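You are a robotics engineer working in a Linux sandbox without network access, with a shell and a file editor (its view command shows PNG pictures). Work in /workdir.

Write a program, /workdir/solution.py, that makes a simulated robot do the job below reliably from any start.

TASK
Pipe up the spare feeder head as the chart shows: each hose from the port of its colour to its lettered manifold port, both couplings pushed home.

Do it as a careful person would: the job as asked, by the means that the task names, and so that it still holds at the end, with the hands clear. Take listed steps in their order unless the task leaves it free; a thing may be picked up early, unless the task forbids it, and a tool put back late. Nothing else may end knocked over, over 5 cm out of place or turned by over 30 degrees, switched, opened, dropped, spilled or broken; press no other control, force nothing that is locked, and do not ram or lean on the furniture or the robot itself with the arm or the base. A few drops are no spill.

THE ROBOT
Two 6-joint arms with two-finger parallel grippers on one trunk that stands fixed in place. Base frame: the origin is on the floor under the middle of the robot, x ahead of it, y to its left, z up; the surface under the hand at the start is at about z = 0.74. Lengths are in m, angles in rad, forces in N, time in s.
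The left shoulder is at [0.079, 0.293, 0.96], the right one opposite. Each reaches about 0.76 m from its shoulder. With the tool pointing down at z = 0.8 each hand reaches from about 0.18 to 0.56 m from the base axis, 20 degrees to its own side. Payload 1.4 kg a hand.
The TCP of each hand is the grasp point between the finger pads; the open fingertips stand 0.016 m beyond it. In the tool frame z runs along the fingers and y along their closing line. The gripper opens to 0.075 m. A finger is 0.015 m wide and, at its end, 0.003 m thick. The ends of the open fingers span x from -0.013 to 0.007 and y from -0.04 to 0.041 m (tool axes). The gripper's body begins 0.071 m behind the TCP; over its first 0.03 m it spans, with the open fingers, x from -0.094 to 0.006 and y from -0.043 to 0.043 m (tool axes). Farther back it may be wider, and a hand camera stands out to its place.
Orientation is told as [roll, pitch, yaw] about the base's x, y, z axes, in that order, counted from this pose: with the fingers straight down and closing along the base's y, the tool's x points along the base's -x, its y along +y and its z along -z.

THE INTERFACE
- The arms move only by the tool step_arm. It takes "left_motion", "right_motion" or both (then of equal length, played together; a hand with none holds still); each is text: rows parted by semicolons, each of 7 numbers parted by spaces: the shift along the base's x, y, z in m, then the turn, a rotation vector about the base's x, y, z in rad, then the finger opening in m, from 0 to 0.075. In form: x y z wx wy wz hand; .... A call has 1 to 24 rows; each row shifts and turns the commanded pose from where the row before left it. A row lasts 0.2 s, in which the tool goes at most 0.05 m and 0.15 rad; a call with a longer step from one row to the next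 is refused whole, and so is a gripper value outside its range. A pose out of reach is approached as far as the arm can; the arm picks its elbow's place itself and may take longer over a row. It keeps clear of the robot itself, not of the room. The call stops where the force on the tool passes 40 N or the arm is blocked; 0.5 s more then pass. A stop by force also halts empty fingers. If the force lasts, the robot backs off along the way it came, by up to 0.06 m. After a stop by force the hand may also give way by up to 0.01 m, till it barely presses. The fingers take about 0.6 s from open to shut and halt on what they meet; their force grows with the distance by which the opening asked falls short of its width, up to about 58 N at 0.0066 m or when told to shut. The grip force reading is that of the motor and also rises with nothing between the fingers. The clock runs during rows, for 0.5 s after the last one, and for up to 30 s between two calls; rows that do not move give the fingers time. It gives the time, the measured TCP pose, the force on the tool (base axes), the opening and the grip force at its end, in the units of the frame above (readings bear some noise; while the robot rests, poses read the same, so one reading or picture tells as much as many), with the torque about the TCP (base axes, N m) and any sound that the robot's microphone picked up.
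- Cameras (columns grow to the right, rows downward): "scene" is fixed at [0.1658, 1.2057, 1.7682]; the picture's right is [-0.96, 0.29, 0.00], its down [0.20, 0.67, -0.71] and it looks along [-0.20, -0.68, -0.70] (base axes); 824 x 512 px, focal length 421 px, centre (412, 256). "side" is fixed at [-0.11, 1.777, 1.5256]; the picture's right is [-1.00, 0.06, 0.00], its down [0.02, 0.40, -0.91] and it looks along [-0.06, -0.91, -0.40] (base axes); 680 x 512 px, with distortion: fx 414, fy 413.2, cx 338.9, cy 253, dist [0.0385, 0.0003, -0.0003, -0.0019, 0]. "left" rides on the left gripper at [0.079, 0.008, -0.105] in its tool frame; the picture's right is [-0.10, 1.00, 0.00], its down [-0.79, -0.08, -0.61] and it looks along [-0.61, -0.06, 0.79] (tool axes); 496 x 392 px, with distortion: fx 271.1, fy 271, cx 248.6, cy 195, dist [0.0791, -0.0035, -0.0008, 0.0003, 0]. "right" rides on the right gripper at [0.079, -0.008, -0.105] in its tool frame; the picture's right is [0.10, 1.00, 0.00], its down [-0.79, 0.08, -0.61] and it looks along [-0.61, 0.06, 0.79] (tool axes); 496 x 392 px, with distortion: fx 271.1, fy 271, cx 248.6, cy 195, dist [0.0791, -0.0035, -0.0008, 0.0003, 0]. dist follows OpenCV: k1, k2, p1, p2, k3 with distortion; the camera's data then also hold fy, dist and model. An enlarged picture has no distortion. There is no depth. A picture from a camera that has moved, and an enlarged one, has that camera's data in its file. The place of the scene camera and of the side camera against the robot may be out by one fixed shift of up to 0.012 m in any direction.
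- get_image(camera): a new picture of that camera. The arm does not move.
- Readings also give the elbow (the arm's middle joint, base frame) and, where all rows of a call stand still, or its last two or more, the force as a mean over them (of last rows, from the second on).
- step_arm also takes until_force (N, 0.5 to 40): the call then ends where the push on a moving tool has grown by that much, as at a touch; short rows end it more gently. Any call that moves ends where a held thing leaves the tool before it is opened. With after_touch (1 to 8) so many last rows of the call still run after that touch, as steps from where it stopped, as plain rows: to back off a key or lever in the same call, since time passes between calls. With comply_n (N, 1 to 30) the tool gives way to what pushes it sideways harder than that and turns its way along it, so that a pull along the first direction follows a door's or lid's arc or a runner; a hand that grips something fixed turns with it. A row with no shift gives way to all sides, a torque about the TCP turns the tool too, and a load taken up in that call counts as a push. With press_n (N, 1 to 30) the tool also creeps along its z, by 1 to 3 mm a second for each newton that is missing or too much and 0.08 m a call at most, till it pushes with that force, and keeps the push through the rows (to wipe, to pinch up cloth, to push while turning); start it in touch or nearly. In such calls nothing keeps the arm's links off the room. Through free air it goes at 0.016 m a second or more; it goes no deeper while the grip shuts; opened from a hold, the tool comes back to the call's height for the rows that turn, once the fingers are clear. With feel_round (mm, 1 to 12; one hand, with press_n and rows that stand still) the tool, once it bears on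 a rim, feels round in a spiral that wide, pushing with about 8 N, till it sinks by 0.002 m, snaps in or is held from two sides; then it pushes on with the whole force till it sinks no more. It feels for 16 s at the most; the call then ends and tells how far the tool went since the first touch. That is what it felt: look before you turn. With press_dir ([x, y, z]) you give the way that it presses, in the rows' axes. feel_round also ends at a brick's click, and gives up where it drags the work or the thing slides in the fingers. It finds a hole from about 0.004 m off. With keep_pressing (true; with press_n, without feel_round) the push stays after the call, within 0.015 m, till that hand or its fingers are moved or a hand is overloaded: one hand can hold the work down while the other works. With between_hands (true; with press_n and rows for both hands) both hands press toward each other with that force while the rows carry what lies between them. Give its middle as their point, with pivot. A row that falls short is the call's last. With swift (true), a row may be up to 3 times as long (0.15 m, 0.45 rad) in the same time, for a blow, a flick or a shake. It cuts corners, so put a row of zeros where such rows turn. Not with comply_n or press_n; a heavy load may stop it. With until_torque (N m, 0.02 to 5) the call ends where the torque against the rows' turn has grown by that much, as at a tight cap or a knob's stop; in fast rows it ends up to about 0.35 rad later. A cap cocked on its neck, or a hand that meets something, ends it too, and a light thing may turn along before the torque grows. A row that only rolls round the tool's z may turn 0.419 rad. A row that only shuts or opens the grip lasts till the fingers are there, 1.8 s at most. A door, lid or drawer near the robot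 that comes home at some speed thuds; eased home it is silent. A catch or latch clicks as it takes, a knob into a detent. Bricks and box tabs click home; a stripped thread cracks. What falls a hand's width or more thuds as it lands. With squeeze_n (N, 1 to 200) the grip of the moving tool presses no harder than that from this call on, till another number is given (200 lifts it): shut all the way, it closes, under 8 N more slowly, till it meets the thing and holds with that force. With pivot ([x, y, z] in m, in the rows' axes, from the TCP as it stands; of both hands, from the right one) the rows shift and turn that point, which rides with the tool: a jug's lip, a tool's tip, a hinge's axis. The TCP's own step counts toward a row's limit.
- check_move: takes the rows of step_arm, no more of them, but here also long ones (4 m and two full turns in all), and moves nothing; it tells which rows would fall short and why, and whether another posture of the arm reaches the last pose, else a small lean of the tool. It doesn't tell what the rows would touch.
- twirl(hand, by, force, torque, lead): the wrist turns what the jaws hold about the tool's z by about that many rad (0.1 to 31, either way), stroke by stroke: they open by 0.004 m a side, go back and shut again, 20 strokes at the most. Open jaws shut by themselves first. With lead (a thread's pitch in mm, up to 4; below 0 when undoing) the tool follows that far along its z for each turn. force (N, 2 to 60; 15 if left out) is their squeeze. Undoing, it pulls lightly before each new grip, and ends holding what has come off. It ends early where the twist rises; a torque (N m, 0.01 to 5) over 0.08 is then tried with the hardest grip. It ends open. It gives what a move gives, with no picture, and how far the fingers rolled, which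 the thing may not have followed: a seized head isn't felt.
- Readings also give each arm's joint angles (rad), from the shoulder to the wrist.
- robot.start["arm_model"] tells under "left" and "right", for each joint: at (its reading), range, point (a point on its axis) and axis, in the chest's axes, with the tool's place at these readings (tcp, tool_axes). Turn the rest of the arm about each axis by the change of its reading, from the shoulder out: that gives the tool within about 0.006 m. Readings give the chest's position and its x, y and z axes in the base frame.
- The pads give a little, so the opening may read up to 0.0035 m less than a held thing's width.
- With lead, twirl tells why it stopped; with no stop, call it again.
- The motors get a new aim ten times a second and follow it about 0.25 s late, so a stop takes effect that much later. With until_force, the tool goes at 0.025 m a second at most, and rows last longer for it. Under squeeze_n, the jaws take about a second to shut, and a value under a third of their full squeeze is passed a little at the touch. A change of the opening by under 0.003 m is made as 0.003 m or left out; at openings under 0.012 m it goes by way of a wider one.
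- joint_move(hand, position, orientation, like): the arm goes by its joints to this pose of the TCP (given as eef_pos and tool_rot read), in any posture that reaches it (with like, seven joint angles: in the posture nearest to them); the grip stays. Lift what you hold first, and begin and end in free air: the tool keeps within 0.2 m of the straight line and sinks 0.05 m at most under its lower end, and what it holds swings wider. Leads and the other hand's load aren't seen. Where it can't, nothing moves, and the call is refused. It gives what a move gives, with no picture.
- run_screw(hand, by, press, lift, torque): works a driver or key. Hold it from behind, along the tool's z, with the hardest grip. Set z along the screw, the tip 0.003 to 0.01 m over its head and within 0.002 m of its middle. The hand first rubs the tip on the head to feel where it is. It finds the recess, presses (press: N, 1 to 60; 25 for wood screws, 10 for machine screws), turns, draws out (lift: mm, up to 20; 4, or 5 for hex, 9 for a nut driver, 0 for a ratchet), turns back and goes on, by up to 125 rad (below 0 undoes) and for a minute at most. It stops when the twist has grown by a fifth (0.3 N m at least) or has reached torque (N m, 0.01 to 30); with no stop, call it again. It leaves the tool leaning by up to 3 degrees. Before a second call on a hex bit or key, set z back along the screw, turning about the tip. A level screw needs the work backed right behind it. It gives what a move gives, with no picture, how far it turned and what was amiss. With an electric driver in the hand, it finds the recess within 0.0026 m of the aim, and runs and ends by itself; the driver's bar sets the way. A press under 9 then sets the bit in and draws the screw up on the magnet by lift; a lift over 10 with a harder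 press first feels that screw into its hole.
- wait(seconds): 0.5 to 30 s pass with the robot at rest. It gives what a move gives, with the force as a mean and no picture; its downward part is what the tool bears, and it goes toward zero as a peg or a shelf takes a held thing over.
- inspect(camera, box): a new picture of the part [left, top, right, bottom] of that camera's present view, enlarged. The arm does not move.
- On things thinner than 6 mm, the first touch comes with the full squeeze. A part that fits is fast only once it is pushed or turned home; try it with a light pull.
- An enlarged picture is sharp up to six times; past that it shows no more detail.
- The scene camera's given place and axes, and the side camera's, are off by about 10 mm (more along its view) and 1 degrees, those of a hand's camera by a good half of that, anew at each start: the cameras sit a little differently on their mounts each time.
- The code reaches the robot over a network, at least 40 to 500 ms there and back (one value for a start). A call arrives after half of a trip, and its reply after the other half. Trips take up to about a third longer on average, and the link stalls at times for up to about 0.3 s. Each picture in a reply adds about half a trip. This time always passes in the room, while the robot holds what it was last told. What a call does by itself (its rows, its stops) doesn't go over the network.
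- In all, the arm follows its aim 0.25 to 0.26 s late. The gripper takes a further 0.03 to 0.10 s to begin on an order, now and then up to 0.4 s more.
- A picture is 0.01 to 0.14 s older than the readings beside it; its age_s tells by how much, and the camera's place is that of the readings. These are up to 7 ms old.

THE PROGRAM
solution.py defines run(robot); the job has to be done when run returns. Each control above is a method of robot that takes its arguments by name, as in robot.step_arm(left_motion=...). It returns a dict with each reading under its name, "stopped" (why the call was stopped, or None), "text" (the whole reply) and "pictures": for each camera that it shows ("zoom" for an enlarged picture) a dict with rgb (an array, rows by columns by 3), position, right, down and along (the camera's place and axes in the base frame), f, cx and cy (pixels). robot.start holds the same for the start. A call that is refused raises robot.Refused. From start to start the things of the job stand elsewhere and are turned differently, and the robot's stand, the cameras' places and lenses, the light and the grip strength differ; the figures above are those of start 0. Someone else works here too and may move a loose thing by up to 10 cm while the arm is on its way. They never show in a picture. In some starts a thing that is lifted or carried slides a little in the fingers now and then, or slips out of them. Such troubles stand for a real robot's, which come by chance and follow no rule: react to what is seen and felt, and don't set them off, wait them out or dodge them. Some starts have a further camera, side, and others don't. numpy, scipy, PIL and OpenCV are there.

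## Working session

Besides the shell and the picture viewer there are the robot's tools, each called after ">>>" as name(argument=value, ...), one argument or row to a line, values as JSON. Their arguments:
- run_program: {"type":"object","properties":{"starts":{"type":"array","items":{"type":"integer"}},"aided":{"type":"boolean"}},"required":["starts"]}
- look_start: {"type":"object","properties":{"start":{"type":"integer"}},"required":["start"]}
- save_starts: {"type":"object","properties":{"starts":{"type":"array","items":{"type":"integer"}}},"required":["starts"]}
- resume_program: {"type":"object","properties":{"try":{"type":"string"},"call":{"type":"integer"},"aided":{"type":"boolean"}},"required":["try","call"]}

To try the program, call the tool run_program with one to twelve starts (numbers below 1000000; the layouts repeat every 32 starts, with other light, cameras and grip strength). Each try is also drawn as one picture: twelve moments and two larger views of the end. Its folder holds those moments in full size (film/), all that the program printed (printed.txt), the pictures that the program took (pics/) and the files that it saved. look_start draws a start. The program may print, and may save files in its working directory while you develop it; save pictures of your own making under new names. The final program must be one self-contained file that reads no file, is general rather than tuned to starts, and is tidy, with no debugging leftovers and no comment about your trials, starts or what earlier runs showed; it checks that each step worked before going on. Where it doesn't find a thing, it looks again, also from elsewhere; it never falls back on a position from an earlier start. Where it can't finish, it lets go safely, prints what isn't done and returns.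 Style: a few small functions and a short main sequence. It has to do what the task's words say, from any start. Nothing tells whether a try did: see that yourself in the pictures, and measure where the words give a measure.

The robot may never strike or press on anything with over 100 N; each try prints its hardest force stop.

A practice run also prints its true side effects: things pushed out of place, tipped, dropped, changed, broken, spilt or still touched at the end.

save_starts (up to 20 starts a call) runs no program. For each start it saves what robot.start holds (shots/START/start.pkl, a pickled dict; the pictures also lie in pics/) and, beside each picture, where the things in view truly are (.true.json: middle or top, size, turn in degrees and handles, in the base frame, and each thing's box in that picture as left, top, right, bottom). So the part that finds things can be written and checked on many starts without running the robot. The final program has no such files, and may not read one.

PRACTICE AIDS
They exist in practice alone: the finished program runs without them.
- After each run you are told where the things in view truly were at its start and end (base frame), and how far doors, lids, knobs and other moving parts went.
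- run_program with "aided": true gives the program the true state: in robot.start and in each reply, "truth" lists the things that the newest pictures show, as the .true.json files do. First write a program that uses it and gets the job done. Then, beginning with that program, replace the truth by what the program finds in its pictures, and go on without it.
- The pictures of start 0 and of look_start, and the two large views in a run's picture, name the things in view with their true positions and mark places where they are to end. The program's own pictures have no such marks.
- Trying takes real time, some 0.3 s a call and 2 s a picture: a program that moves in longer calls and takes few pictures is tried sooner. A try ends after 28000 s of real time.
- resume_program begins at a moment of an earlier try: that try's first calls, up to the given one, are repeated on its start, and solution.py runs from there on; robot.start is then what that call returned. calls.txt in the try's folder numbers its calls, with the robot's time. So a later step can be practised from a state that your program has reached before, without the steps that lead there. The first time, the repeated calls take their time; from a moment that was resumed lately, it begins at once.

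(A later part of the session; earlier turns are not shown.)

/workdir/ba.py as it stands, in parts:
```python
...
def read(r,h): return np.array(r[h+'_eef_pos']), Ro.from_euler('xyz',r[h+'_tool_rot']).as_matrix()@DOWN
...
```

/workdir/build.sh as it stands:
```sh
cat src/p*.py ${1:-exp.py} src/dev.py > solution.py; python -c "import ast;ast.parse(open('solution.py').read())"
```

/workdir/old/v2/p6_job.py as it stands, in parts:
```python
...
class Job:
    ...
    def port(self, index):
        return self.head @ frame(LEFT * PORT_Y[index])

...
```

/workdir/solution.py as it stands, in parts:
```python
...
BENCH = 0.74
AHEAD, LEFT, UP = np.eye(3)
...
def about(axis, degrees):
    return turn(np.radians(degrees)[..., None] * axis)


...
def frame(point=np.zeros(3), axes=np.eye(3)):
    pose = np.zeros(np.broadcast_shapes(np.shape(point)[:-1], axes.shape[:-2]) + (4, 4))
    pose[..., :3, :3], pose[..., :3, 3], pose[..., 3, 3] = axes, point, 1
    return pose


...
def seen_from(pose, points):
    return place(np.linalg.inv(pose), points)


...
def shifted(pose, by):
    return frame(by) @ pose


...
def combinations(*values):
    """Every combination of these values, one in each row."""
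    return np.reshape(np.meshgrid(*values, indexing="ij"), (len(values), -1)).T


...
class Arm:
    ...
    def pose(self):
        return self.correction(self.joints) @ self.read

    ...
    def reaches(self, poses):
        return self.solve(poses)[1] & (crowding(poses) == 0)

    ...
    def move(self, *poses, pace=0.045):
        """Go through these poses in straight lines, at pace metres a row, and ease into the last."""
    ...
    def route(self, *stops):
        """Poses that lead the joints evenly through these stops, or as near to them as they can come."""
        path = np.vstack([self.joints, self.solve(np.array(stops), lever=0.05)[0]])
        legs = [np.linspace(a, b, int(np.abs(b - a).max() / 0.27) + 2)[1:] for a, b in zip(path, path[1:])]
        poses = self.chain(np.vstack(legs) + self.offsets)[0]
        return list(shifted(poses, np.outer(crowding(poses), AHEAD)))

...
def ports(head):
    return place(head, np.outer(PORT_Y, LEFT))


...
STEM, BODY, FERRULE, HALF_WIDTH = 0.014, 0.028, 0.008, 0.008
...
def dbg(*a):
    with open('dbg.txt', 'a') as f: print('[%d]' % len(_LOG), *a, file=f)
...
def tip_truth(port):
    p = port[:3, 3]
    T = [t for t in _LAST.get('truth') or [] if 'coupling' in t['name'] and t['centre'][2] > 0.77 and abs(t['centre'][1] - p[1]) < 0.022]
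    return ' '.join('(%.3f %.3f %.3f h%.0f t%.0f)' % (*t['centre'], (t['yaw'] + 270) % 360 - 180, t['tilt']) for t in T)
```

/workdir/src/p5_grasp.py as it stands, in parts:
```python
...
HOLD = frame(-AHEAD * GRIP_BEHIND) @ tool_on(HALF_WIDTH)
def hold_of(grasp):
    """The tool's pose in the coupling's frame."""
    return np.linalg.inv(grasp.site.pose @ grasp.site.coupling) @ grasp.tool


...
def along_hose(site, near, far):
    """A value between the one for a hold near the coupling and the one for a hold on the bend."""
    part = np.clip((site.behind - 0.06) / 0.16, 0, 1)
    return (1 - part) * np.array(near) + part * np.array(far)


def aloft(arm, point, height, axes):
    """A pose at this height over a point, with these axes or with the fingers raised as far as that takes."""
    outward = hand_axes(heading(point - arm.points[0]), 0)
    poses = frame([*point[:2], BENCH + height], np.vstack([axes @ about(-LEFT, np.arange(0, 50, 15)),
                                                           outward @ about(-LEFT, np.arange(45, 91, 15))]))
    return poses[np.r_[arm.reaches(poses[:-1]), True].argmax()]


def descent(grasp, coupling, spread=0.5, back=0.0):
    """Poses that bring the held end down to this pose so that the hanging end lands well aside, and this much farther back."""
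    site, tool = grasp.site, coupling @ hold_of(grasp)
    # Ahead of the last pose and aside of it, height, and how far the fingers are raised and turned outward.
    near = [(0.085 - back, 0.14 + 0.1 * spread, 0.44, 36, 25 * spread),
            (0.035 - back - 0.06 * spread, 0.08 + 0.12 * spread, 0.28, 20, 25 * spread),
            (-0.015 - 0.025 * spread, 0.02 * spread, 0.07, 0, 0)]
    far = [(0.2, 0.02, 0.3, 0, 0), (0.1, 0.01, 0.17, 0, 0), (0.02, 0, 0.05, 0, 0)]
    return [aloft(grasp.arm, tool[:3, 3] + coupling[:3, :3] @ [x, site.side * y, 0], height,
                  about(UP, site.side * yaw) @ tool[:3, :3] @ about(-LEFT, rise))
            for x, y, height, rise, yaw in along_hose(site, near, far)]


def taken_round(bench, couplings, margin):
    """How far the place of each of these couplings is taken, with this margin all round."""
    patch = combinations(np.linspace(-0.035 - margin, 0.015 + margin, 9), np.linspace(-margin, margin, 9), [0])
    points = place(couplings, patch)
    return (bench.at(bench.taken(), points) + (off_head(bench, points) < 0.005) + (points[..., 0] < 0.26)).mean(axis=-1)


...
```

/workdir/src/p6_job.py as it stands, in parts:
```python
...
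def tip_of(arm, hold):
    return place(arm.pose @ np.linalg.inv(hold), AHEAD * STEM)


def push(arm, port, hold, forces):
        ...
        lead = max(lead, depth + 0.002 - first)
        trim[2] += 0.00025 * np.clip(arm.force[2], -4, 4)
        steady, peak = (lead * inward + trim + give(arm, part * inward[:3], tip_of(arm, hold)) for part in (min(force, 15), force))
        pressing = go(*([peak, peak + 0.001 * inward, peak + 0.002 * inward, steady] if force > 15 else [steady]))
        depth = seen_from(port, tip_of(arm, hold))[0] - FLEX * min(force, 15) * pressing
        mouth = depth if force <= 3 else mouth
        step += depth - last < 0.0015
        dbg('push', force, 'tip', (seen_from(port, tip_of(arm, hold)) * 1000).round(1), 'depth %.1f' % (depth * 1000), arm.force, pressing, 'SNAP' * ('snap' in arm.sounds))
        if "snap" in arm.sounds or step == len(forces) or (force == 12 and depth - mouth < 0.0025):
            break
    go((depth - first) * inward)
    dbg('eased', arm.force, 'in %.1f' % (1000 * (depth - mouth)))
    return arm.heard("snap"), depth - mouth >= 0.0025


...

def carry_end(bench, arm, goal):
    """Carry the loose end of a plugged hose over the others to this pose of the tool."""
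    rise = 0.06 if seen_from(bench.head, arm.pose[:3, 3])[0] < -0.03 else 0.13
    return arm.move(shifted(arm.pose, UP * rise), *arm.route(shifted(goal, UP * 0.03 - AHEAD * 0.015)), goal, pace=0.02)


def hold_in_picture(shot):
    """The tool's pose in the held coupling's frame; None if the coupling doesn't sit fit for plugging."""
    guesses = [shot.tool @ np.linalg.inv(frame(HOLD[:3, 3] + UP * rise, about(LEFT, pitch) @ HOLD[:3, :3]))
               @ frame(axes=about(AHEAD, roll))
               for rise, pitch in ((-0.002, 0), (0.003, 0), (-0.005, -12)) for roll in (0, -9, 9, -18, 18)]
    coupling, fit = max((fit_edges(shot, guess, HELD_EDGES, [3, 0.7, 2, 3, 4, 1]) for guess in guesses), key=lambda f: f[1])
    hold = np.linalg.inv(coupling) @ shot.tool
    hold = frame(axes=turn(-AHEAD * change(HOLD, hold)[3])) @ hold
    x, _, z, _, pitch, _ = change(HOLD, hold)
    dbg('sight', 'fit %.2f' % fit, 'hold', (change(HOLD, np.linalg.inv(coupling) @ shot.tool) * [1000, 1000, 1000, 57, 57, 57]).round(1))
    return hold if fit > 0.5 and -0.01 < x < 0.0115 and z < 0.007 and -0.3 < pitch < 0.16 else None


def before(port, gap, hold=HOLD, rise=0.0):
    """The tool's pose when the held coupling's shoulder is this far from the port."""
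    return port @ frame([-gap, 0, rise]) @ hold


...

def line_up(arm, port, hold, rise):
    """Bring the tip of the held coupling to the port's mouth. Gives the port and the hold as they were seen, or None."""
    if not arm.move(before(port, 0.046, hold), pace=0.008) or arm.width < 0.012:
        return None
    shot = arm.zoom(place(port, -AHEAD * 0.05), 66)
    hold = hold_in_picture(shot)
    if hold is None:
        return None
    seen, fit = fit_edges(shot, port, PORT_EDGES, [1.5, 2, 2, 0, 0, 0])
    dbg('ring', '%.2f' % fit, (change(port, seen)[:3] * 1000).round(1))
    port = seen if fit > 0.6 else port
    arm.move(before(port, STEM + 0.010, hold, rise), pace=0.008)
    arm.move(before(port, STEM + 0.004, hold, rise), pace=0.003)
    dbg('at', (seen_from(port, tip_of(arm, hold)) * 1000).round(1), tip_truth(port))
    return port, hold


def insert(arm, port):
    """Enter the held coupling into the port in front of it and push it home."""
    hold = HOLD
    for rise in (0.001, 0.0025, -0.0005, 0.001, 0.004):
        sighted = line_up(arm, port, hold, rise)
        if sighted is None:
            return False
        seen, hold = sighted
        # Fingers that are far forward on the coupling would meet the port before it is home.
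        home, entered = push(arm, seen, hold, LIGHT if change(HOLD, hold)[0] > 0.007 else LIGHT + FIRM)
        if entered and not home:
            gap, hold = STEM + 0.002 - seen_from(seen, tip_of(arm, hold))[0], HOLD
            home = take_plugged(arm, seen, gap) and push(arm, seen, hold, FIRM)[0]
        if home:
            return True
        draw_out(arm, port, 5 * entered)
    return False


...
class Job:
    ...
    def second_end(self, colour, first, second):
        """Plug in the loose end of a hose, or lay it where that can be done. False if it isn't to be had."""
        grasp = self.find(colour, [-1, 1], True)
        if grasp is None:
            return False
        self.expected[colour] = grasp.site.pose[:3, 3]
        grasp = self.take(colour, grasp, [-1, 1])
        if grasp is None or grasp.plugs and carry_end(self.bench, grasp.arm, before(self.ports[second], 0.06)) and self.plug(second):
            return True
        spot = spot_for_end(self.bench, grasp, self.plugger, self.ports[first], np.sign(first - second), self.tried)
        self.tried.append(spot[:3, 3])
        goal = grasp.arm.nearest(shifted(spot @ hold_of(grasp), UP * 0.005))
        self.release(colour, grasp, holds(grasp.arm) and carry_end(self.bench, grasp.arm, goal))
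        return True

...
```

```bash
cd /workdir && cat src/p4_see.py src/dev.py; cat fake.py; cat sm.py
```

```text
# ---------------------------------------------------------------- what lies on the bench

# A loose end of a hose: the coupling's pose, and points 6 mm apart along the hose from there.
End = namedtuple("End", "coupling hose")

# Points round the middle of a lying coupling in mm, and how much its colour counts at them.
FLANKS = combinations([-9, -3, 3, 9], [-5.5, 5.5], [0])
SURROUND = [(combinations([-12, -4, 4, 12], [-15, 15], [0]), -0.4), (combinations([28, 33], [-5, 0, 5], [0]), -0.5),
            (combinations([-28, -33], [-8, 8], [0]), -0.5), (combinations([-29, -33, -37], [0], [0]), 0.3)]


def fill_hull(image, points, value):
    cv2.fillConvexPoly(image, cv2.convexHull(np.int32(np.rint(np.clip(points, -9999, 9999)))), value)


class Bench:
    """The bench from above, each part as it was last seen."""
    STEP, CORNER = 0.0015, np.array([0.14, -0.50])
    POINTS = grid(np.arange(0.14, 0.82, STEP), np.arange(-0.50, 0.82, STEP)) + UP * (BENCH + 0.006)

    def __init__(self, head):
        self.head, self.plugged = head, set()
        self.image, self.known = np.ones(self.POINTS.shape, np.float32), np.zeros(self.POINTS.shape[:2], bool)

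    @property
    def boxes(self):
        return [*HEAD_BOXES, *(PLUGGED_BOX + LEFT * PORT_Y[index] for index in self.plugged)]

    def cells(self, points):
        return ((np.asarray(points)[..., :2] - self.CORNER) / self.STEP)[..., ::-1]

    def at(self, layer, points):
        cells = self.cells(points)
        return map_coordinates(layer, [cells[..., 1], cells[..., 0]], order=1)

    def visible(self, shot):
        """Where the picture shows the bench steeply enough, past the fingers and the head."""
        free = np.ones(shot.rgb.shape[:2], np.float32)
        for finger in finger_corners(shot.width):
            fill_hull(free, shot.pixels(place(shot.tool, finger)), 0)
        free[int(shot.pixels(place(shot.tool, [0.007, 0, -0.058]))[1]):] = 0
        seen = (shot.sample(self.POINTS, cv2.erode(free, np.ones((9, 9)))) > 0.99) & (unit(shot.eye - self.POINTS)[..., 2] > 0.5)
        seen = np.uint8(seen)
        for box in self.boxes:
            corners = place(self.head, combinations(*box.T))
            stretch = (shot.eye[2] - self.POINTS[0, 0, 2]) / np.maximum(shot.eye[2] - corners[:, 2:], 0.01)
            fill_hull(seen, self.cells(shot.eye + (corners - shot.eye) * stretch), 0)
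        return cv2.erode(seen, np.ones((5, 5))) > 0

    def see(self, shot):
        self.shot, self.seen = shot, self.visible(shot)
        self.image[self.seen] = (shot.sample(self.POINTS) / bench_colour(shot))[self.seen]
        self.known |= self.seen
        self.sort_out()

    def sort_out(self):
        """Tell the bare bench from small things on it and from large ones, which may be tall."""
        light, chroma = light_and_chroma(self.image)
        self.ground = cv2.medianBlur(np.uint8(np.clip(light * 100, 1, 255)), 41) / np.float32(100)
        solid = (light > 1.27) | (light < 0.6) | (abs(chroma) > 0.35)
        crowded = cv2.blur(np.float32(solid), (35, 35)) > 0.12 + 0.6 * cv2.blur(np.float32(self.known), (35, 35))
        large = cv2.dilate(cv2.erode(np.uint8(crowded & self.known), np.ones((7, 7))), np.ones((25, 25)))
        self.open = cv2.dilate(large, np.ones((9, 9))) == 0
        self.tall = np.float32(large * (self.POINTS[..., 0] > 0.28))
        self.clutter = np.float32((light > 1.3 * self.ground) | (light < 0.6) | (abs(chroma) > 0.33))

    def taken(self):
        """Where not to lay anything: on other things, before the plugged ports, and on what hasn't been seen."""
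        x, y, _ = np.moveaxis(seen_from(self.head, self.POINTS), -1, 0)
        plugged = PORT_Y[list(self.plugged)]
        piped = (abs(x + 0.08) < 0.08) & (y > min(plugged, default=1) - 0.005) & (y < max(plugged, default=-1) + 0.005)
        return cv2.blur(np.float32(self.clutter + self.tall + 0.2 * piped + 0.05 * ~self.known), (7, 7))

    def layer(self, colour):
        return share(colour, self.image, self.ground) * self.open

    def strands(self, colour):
        """The layer of a colour without patches that are too wide for a hose."""
        layer = self.layer(colour)
        return layer * (cv2.dilate(cv2.erode(layer, np.uint8(disc(6.5))), np.uint8(disc(10))) < 0.4)

    def forget(self, colour):
        self.image[cv2.dilate(self.layer(colour), np.ones((7, 7))) > 0.3] = 1
        self.sort_out()

    def where(self, colour):
        """The place round which most of this colour was seen."""
        amount = cv2.GaussianBlur(np.float32(self.strands(colour) > 0.5), (0, 0), 50, borderType=cv2.BORDER_CONSTANT)
        return self.POINTS[np.unravel_index(amount.argmax(), amount.shape)]

    def likeness(self, layer, middles):
        """How much it looks as if a coupling lay with its middle at each of these poses."""
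        flanks = self.at(layer, place(middles, FLANKS / 1000)).reshape(-1, 4, 2).min(axis=2).mean(axis=1)
        return flanks + sum(weight * self.at(layer, place(middles, points / 1000)).mean(axis=1) for points, weight in SURROUND)

    def ends(self, colour):
        """The loose ends of this colour that show clearly in the latest picture."""
        layer, strands, found = self.layer(colour), self.strands(colour), []
        thick = cv2.erode(cv2.morphologyEx(layer * self.seen, cv2.MORPH_CLOSE, np.uint8(disc(3.5))), np.uint8(disc(3.5)))
        tries = combinations(*[np.arange(-0.012, 0.013, 0.002)] * 2, [0], np.arange(0, 360, 10))
        while thick.max() > 0.5:
            row, col = np.unravel_index(thick.argmax(), thick.shape)
            cv2.circle(thick, (int(col), int(row)), 10, 0, -1)
            poses = frame(self.POINTS[row, col] + tries[:, :3], about(UP, tries[:, 3]))
            scores = self.likeness(layer, poses)
            if scores.max() > 0.7:
                pose = poses[scores.argmax()] @ frame([BODY / 2, 0, BENCH + HALF_WIDTH - self.POINTS[0, 0, 2]])
                pose, fit = self.refine(colour, pose)
                options = [End(way, self.follow(strands, way)) for way in (pose, pose @ frame(-AHEAD * BODY, about(UP, 180)))]
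                end = max(options, key=lambda option: self.at(layer, option.hose[:8]).sum())
                dbg('cand', colour, end.coupling[:2, 3], heading(end.coupling[:, 0]).round(), scores.max().round(2), fit.round(2), [len(o.hose) for o in options])
                clarity = scores.max() + 5 * fit + 0.02 * min(len(end.hose), 15)
                if len(end.hose) > 4 and clarity > 4.5:
                    found.append((clarity, end))
        ends = []
        for _, end in sorted(found, key=lambda entry: -entry[0]):
            if all(np.linalg.norm(middle(end.coupling) - middle(other.coupling)) > 0.016 for other in ends):
                ends.append(end)
        return ends

    def stretches(self, colour):
        """A long stretch of this hose, as an end from each side, for when its couplings don't show."""
        layer = self.strands(colour)
        lines = cv2.blur(layer, (3, 3)) * self.seen * cv2.GaussianBlur(layer, (0, 0), 25) * (cv2.blur(layer, (11, 11)) < 0.55)
        seeds = frame(self.POINTS[np.unravel_index(lines.argmax(), lines.shape)], about(UP, np.arange(0, 180, 10)))
        seed = seeds[self.at(layer, place(seeds, np.outer(np.linspace(-0.015, 0.015, 11), AHEAD))).sum(axis=1).argmax()]
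        ahead = frame([BODY + FERRULE, 0, BENCH + HALF_WIDTH - seed[2, 3]])
        one, other = (self.follow(layer, seed @ frame(axes=about(UP, way)) @ ahead) for way in (0, 180))
        hose = np.vstack([one[::-1], other[1:]])
        if len(hose) < 25 or self.at(layer, hose).mean() < 0.6:
            return []
        return [End(frame(way[0], about(UP, heading(way[0] - way[6]))), way[6:]) for way in (hose, hose[::-1])]

    def coupling_near(self, colour, coupling):
        """Where the coupling that was expected at this pose lies in the latest picture; nothing if it isn't there."""
        tries = combinations(*[np.arange(-0.024, 0.025, 0.002)] * 2, [0], np.arange(-30, 31, 10))
        poses = coupling @ frame(tries[:, :3] - AHEAD * BODY / 2, about(UP, tries[:, 3]))
        scores = self.likeness(self.layer(colour) * self.seen, poses) - np.linalg.norm(tries * [8, 8, 0, 0.005], axis=1)
        pose, fit = max((self.refine(colour, poses[scores.argmax()] @ frame(AHEAD * (BODY / 2 + x))) for x in (-0.007, 0, 0.007)),
                        key=lambda found: found[1])
        dbg('near', scores.max().round(2), fit.round(2), (change(coupling, pose) * [1000, 1000, 0, 0, 0, 57])[[0, 1, 5]].round())
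        return [pose] if scores.max() > 0.25 and fit > 0.35 else []

    def hose_near(self, colour, site):
        """Where the hose that was expected at this site lies in the latest picture; nothing if it isn't there."""
        layer = self.strands(colour) * self.seen
        aside, yaw = combinations(np.arange(-0.025, 0.026, 0.001), np.arange(-40, 41, 5)).T
        poses = site @ frame(aside[:, None] * LEFT, about(UP, yaw))
        across = self.at(layer, place(poses, combinations([-12, -6, 0, 6, 12], [-9, -3, 0, 3, 9], [0]) / 1000))
        scores = across.reshape(-1, 5, 5).mean(axis=1) @ [-0.3, 0.3, 0.4, 0.3, -0.3] - 5 * abs(aside)
        return [poses[scores.argmax()]] if scores.max() > 0.35 else []

    def refine(self, colour, coupling):
        image = 6 * share(colour, self.shot.rgb / bench_colour(self.shot), self.at(self.ground, middle(coupling)[None])[0])
        centred = frame(AHEAD * BODY / 2)
        edges = place(centred, outline(self.shot, coupling))
        pose, fit = fit_edges(self.shot, coupling @ np.linalg.inv(centred), edges, [3, 2, 0, 0, 0, 6], image)
        return pose @ centred, fit

    def follow(self, layer, coupling):
        """Points 6 mm apart along the hose that leaves this coupling."""
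        paths = place(coupling, [[[-BODY - FERRULE, 0, HOSE_RADIUS - HALF_WIDTH]]])
        yaws, scores, bends = heading(-coupling[None, :, 0]), np.zeros(1), np.arange(-36, 37, 3)
        best_score, best = 0, paths[0]
        while paths.shape[1] < HOSE_LENGTH / 0.006 and scores[0] > best_score - 2:
            yaws = yaws[:, None] + bends
            steps = paths[:, -1:] + 0.006 * about(UP, yaws) @ AHEAD
            scores = scores[:, None] + self.at(layer, steps) - 0.3 - (bends / 52) ** 2
            kept = np.unravel_index(np.argsort(-scores, axis=None)[:60], scores.shape)
            paths, yaws, scores = np.hstack([paths[kept[0]], steps[kept][:, None]]), yaws[kept], scores[kept]
            if scores[0] > best_score:
                best_score, best = scores[0], paths[0]
        return best


def middle(coupling):
    return place(coupling, -AHEAD * BODY / 2)



# ================= DEV ONLY
import pickle as _pk, time as _tm, traceback as _tb, os as _os
np.set_printoptions(precision=4, suppress=True, linewidth=200)
_LOG = []
_CAP = 900
_LAST = {}
def dbg(*a):
    with open('dbg.txt', 'a') as f: print('[%d]' % len(_LOG), *a, file=f)
def _unpack(y):
    x = dict(y); x['pictures'] = {c: {**p, 'rgb': cv2.imdecode(np.frombuffer(p['png'], np.uint8), 1)} for c, p in y.get('pictures', {}).items()}
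    return x
def _pack(x):
    y = dict(x); y['pictures'] = {c: {**{a: b for a, b in p.items() if a != 'rgb'}, 'png': cv2.imencode('.png', np.ascontiguousarray(p['rgb']))[1].tobytes()} for c, p in x.get('pictures', {}).items()}
    return y
class _Rec:
    def __init__(s, r):
        s._r = r; s.start = r.start; s.Refused = r.Refused; s.old = []
        if r.start.get('time', 1) > 0.01:
            for line in open('/workdir/replay.txt'):
                name, n = line.split()
                st, L = _pk.load(open('/workdir/runs/%s/log.pkl' % name, 'rb'))
                if abs(next(e[2]['time'] for e in L[int(n) - 1::-1] if 'time' in e[2]) - r.start['time']) < 0.3: break
            s.start = _unpack(st); s.old = L[:int(n)]
            dbg('replay', name, n, r.start.get('time'), s.old[-1][2].get('time'))
        _LAST.update(s.start)
    def __getattr__(s, n):
        def call(**k):
            if len(_LOG) >= _CAP: raise RuntimeError('dev cap')
            if len(_LOG) < len(s.old):
                e = s.old[len(_LOG)]
                if e[0] != n: raise RuntimeError('replay diverged at %d: %s vs %s' % (len(_LOG) + 1, e[0], n))
                if e[1] != k: dbg('replay args differ')
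                _LOG.append(e); x = _unpack(e[2])
            else:
                x = getattr(s._r, n)(**k); _LOG.append((n, k, _pack(x)))
            _LAST.update(x); return x
        return call
_run = run
def run(robot):
    r = _Rec(robot); t = _tm.time(); c = _tm.process_time()
    try: _run(r)
    except BaseException: dbg(_tb.format_exc()); print(_tb.format_exc()[-60:])
    finally:
        _pk.dump((_pack(r.start), _LOG), open('log.pkl', 'wb'))
        dbg('real %.0f cpu %.0f' % (_tm.time() - t, _tm.process_time() - c))
def desc(g):
    if g is None: return None
    l = np.linalg.inv(g.site.pose) @ g.tool
    return '%s c%.2f s%.3f %s h%.0f z%s side%+.0f %s' % (g.arm.side[0].upper(), g.cost, g.site.behind, g.site.pose[:2, 3].round(3), heading(g.site.pose[:, 0]), l[:2, 2].round(1), g.site.side, 'PLUG' if g.plugs else '')
def tru(colour=None):
    T = [t for t in _LAST.get('truth') or [] if 'coupling' in t['name'] and colour and colour in t['name']]
    return ' '.join('(%.3f %.3f %.0f h%.0f t%.0f)' % (*t['centre'][:2], t['centre'][2] * 1000 - 740, (t['yaw'] + 270) % 360 - 180, t['tilt']) for t in T)
def tip_truth(port):
    p = port[:3, 3]
    T = [t for t in _LAST.get('truth') or [] if 'coupling' in t['name'] and t['centre'][2] > 0.77 and abs(t['centre'][1] - p[1]) < 0.022]
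    return ' '.join('(%.3f %.3f %.3f h%.0f t%.0f)' % (*t['centre'], (t['yaw'] + 270) % 360 - 180, t['tilt']) for t in T)
"""runs the handling code on an ideal arm with logged pictures, to catch slips in rarely used paths"""
import sys,types,numpy as np,lg,lite,dsl
G=dsl.code();globals().update({k:v for k,v in G.items() if not k.startswith('__')})
G.update(desc=lambda *a:'',tru=lambda *a:'',tip_truth=lambda *a:'',_LAST={})
if len(sys.argv)>1: G['dbg']=lambda *a:print(*a)
R=lite.Run('028_start7',G);rng=np.random.default_rng(0)
pics=[(i+1,e) for i,e in enumerate(R.L) if e[2].get('pictures') and i>50]
class Fake:
    Refused=KeyError;start=R.st;n=0;rows=0
    def __init__(s): s.state=dict(R.st);s.heard=None
    def step_arm(s,**k):
        s.n+=1;side='left' if 'left_motion' in k else 'right';a=R.arms[side=='right']
        rows=np.array([r.split() for r in k[side+'_motion'].split(';')],float);s.rows+=len(rows)
        assert len(rows)<=24 and np.linalg.norm(rows[:,:3],axis=1).max()<=0.05 and np.linalg.norm(rows[:,3:6],axis=1).max()<=0.15 and 0<=rows[:,6].min() and rows[:,6].max()<=0.075,rows
        p=a.read.copy()
        for r in rows[:5] if 'until_force' in k else rows: p=frame(p[:3,3]+r[:3],turn(r[3:6])@p[:3,:3])
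        j=a.solve(a.correction(a.joints)@p)[0];J=np.zeros(7);J[a.JOINTS]=j
        s.state={**s.state,side+'_eef_pos':p[:3,3],side+'_tool_rot':Rotation.from_matrix(p[:3,:3]@FINGERS_DOWN).as_euler('xyz'),side+'_joint angles':J,side+'_width':rows[-1,6] or (0.016 if k.get('squeeze_n',200)==200 else 0.005),'stopped':None,'heard':'snap' if rng.random()<0.06 else 'pop' if rng.random()<0.002 else None}
        return s.state
    def pic(s,kind,camera):
        a=R.arms[camera=='right'];best=None
        for n,e in pics:
            if e[0]==kind and e[1]['camera']==camera:
                r=next(x[2] for x in R.L[n-1::-1] if 'left_eef_pos' in x[2]);d=np.linalg.norm(np.array(r[camera+'_eef_pos'])-a.read[:3,3])+rng.random()*0.03
                if best is None or d<best[0]: best=(d,e)
        s.n+=1;return {'pictures':{c:{**p,'rgb':lg.img(p)} for c,p in best[1][2]['pictures'].items()}}
    def get_image(s,camera): return s.pic('get_image',camera)
    def inspect(s,camera,box): return s.pic('inspect',camera)
F=Fake()
for a in R.arms: a.robot=F;a.take(R.st)
job=Job(R.arms);job.head=R.head;job.bench=Bench(R.head);job.ports=R.ports;job.pairs=R.pairs;job.places=place(R.head,[(x,y,-PORT_HEIGHT) for x,y in Job.SURVEY])
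for p in job.places: job.overlook(p)
arm=R.arms[0]
job.first_end('red');print('first',F.n,F.rows)
job.bench.plugged={2};job.second_end('red',2,7);print('second',F.n,F.rows)
job.bench.plugged={2};job.start_over('red',2,7);print('over',F.n,F.rows)
G['hold_in_picture']=lambda s:frame(AHEAD*0.008)@HOLD
arm.travel(before(job.ports[3],0.06));grip(arm,200);print(insert(arm,job.ports[3]),F.n,F.rows)
job.bench.plugged={2,7};job.secure();print('secure',F.n,F.rows)
job.connect=lambda c:job.bench.plugged.update(job.pairs[c]) if rng.random()<0.7 else print('fail',c)
job.pipe_up();print(job.undone(),F.n)
for a in R.arms: withdraw(a)
"""one-line-per-colour event summary"""
import sys,re,glob
for d in sorted(glob.glob('runs/%s_start*'%sys.argv[1]),key=lambda d:int(d.split('start')[1])):
    if len(sys.argv)>2 and d.split('start')[1] not in sys.argv[2:]: continue
    out='';col=None;last=''
    for l in open(d+'/dbg.txt'):
        m=re.match(r'\[(\d+)\] (\w+)(.*)',l)
        if not m: continue
        n,k,r=m.groups()
        if k=='find':
            c=r.split()[0]
            if c!=col: out+='\n  %s@%s '%(c[0].upper(),n);col=c
            m=re.search(r' ([LR]) c\S+ s0\.(\d+)',r)
            out+=' '+('?' if not m else 'P' if 'PLUG' in r else m[1].lower()+str(int(m[2])))
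        elif k=='close' and 'None' in r: out+='~'
        elif k=='bad': out+='x'
        elif k=='sight': out+='.'
        elif k=='push' and 'SNAP' in r: out+='*'
        elif k=='regrip' and col!='s': out+='g'
        elif k=='aside' and '[0. 0. 0.]' not in r.replace('-','').replace('[ ','[').replace('  ',' '): out+='/'
        elif k=='set': out+='v' if 'True' in r[:12] else 'V'
        elif k=='unplugged': out+=' U'
        elif k=='secured':
            if col!='s': out+='\n  S@%s '%n;col='s'
            out+=r.split()[0]+('' if 'True' in r else '!')
        elif k=='real': out+='  end@%s%s'%(n,r)
    print(d[5:],out)
```

```bash
cd /workdir && grep -n "def aloft" -A8 solution.py | tail -12; python - <<'EOF'
import re
p='src/p5_grasp.py'; s=open(p).read()
a=s.index('def aloft'); b=s.index('def taken_round')
s=s[:a]+'''def aloft(arm, point, height, axes):
    """A pose at this height over a point, with these axes or the nearest that the arm can take there."""
    yaw, rise = combinations(np.arange(-180, 180, 15), np.arange(-15, 91, 15)).T
    poses = frame([*point[:2], BENCH + height], about(UP, yaw) @ axes @ about(-LEFT, rise))
    return poses[(abs(yaw) + abs(rise) + 1000 * ~arm.reaches(poses)).argmin()]


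def descent(grasp, coupling, spread=0.5, back=0.0):
    """Poses that bring the held end down to this pose so that the hanging end lands well aside, and this much farther back."""
    site, tool = grasp.site, coupling @ hold_of(grasp)
    # Ahead of the last pose and aside of it, height, and how far the fingers are raised and turned outward.
    near = [(0.085 - back, 0.15 + 0.1 * spread, 0.44, 48, 13 * spread),
            (0.05 - back - 0.06 * spread, 0.09 + 0.12 * spread, 0.28, 38, 18 * spread),
            (-0.005 - back / 2 - 0.02 * spread, 0.025 + 0.08 * spread, 0.15, 15, 13 * spread),
            (-0.012 - 0.025 * spread, 0.016 * spread, 0.065, 0, 0)]
    far = [(0.2, 0.02, 0.3, 0, 0), (0.1, 0.01, 0.17, 0, 0), (0.06, 0.005, 0.11, 0, 0), (0.02, 0, 0.05, 0, 0)]
    return [aloft(grasp.arm, tool[:3, 3] + coupling[:3, :3] @ [x, site.side * y, 0], height,
                  about(UP, site.side * yaw) @ tool[:3, :3] @ about(-LEFT, rise))
            for x, y, height, rise, yaw in along_hose(site, near, far)]


'''+s[b:]
open(p,'w').write(s)

p='src/p6_job.py'; s=open(p).read()
def rep(a,b):
    global s
    assert s.count(a)==1,(a,s.count(a))
    s=s.replace(a,b)
rep('''        if "snap" in arm.sounds or step == len(forces) or (force == 12 and depth - mouth < 0.0025):''',
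    '''        if "snap" in arm.sounds or not pressing or step == len(forces) or (force == 12 and depth - mouth < 0.0025):''')
a=s.index('def carry_end'); b=s.index('def hold_in_picture')
s=s[:a]+'''def carry_end(grasp, goal):
    """Draw the loose end of a plugged hose from under what lies on its tip, and carry it over the others to this pose."""
    arm = grasp.arm
    drawn = shifted(arm.pose, UP * 0.02 - 0.03 * grasp.site.pose[:3, 0])
    over = [shifted(pose, UP * (BENCH + 0.13 - pose[2, 3])) for pose in (drawn, goal)]
    return arm.move(*arm.route(drawn, *over), goal, pace=0.02)


'''+s[b:]
rep('''def before(port, gap, hold=HOLD, rise=0.0):
    """The tool's pose when the held coupling's shoulder is this far from the port."""
    return port @ frame([-gap, 0, rise]) @ hold''','''def before(port, gap, hold=HOLD):
    """The tool's pose when the held coupling's shoulder is this far from the port."""
    return port @ frame(-AHEAD * gap) @ hold''')
rep('''def line_up(arm, port, hold, rise):
    """Bring the tip of the held coupling to the port's mouth. Gives the port and the hold as they were seen, or None."""''',
'''def line_up(arm, port, hold, offset):
    """Bring the tip of the held coupling to the port's mouth. Gives the port and the hold as they were seen, or None."""''')
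rep('''    arm.move(before(port, STEM + 0.010, hold, rise), pace=0.008)
    arm.move(before(port, STEM + 0.004, hold, rise), pace=0.003)
    dbg('at', (seen_from(port, tip_of(arm, hold)) * 1000).round(1), tip_truth(port))
    return port, hold''','''    aim = port @ frame(offset - AHEAD * 0.004)
    arm.move(before(aim, STEM + 0.006, hold), pace=0.008)
    for _ in range(4):
        arm.move(before(aim, STEM, hold), pace=0.003)
        dbg('at', (seen_from(port, tip_of(arm, hold)) * 1000).round(1), tip_truth(port))
        if (abs(seen_from(aim, tip_of(arm, hold))) < [0.0025, 0.0015, 0.0015]).all():
            break
    return port, hold''')
rep('''    for rise in (0.001, 0.0025, -0.0005, 0.001, 0.004):
        sighted = line_up(arm, port, hold, rise)''','''    for offset in np.array([[0, 0, 1], [0, 1, 2.5], [0, -1.5, 0.5], [0, 2, 0], [0, 0, 4]]) / 1000:
        sighted = line_up(arm, port, hold, offset)''')
rep('''carry_end(self.bench, grasp.arm, before(self.ports[second], 0.06))''','''carry_end(grasp, before(self.ports[second], 0.033))''')
rep('''carry_end(self.bench, grasp.arm, goal)''','''carry_end(grasp, goal)''')
open(p,'w').write(s)
EOF
cat exp.py | wc -c; sh build.sh && time python fake.py
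```

```text
937-
938-def descent(grasp, coupling, spread=0.5, back=0.0):
--
1455:def aloft2(arm, point, height, axes):
1456-    yaw, rise = combinations(np.arange(-180, 180, 15), np.arange(-15, 91, 15)).T
1457-    poses = frame([*point[:2], BENCH + height], about(UP, yaw) @ axes @ about(-LEFT, rise))
1458-    return poses[(abs(yaw) + abs(rise) + 1000 * ~arm.reaches(poses)).argmin()]
1459-VAR = {'F': [(0.06,0.28,0.44,60,19),(0.0,0.15,0.33,60,19),(-0.03,0.05,0.18,30,10),(-0.03,0,0.06,0,0)],
1460-       'H': [(0.05,0.26,0.44,60,-15),(-0.03,0.18,0.31,55,-15),(-0.05,0.09,0.16,25,10),(-0.03,0.01,0.06,0,0)],
1461-       'E': [(0.04,0.24,0.44,55,5),(-0.04,0.19,0.28,45,10),(-0.05,0.1,0.14,20,15),(-0.03,0.01,0.06,0,0)]}
1462-def stops_of(grasp, coupling, name):
1463-    if name == 'A': return descent(grasp, coupling, 0.75, 0.06)
0
first 20 160
second 27 219
over 38 359
True 90 496
secure 186 1484
fail white
fail blue
fail white
fail white
['white'] 186
real	0m9.614s
user	0m9.654s
sys	0m0.605s
```

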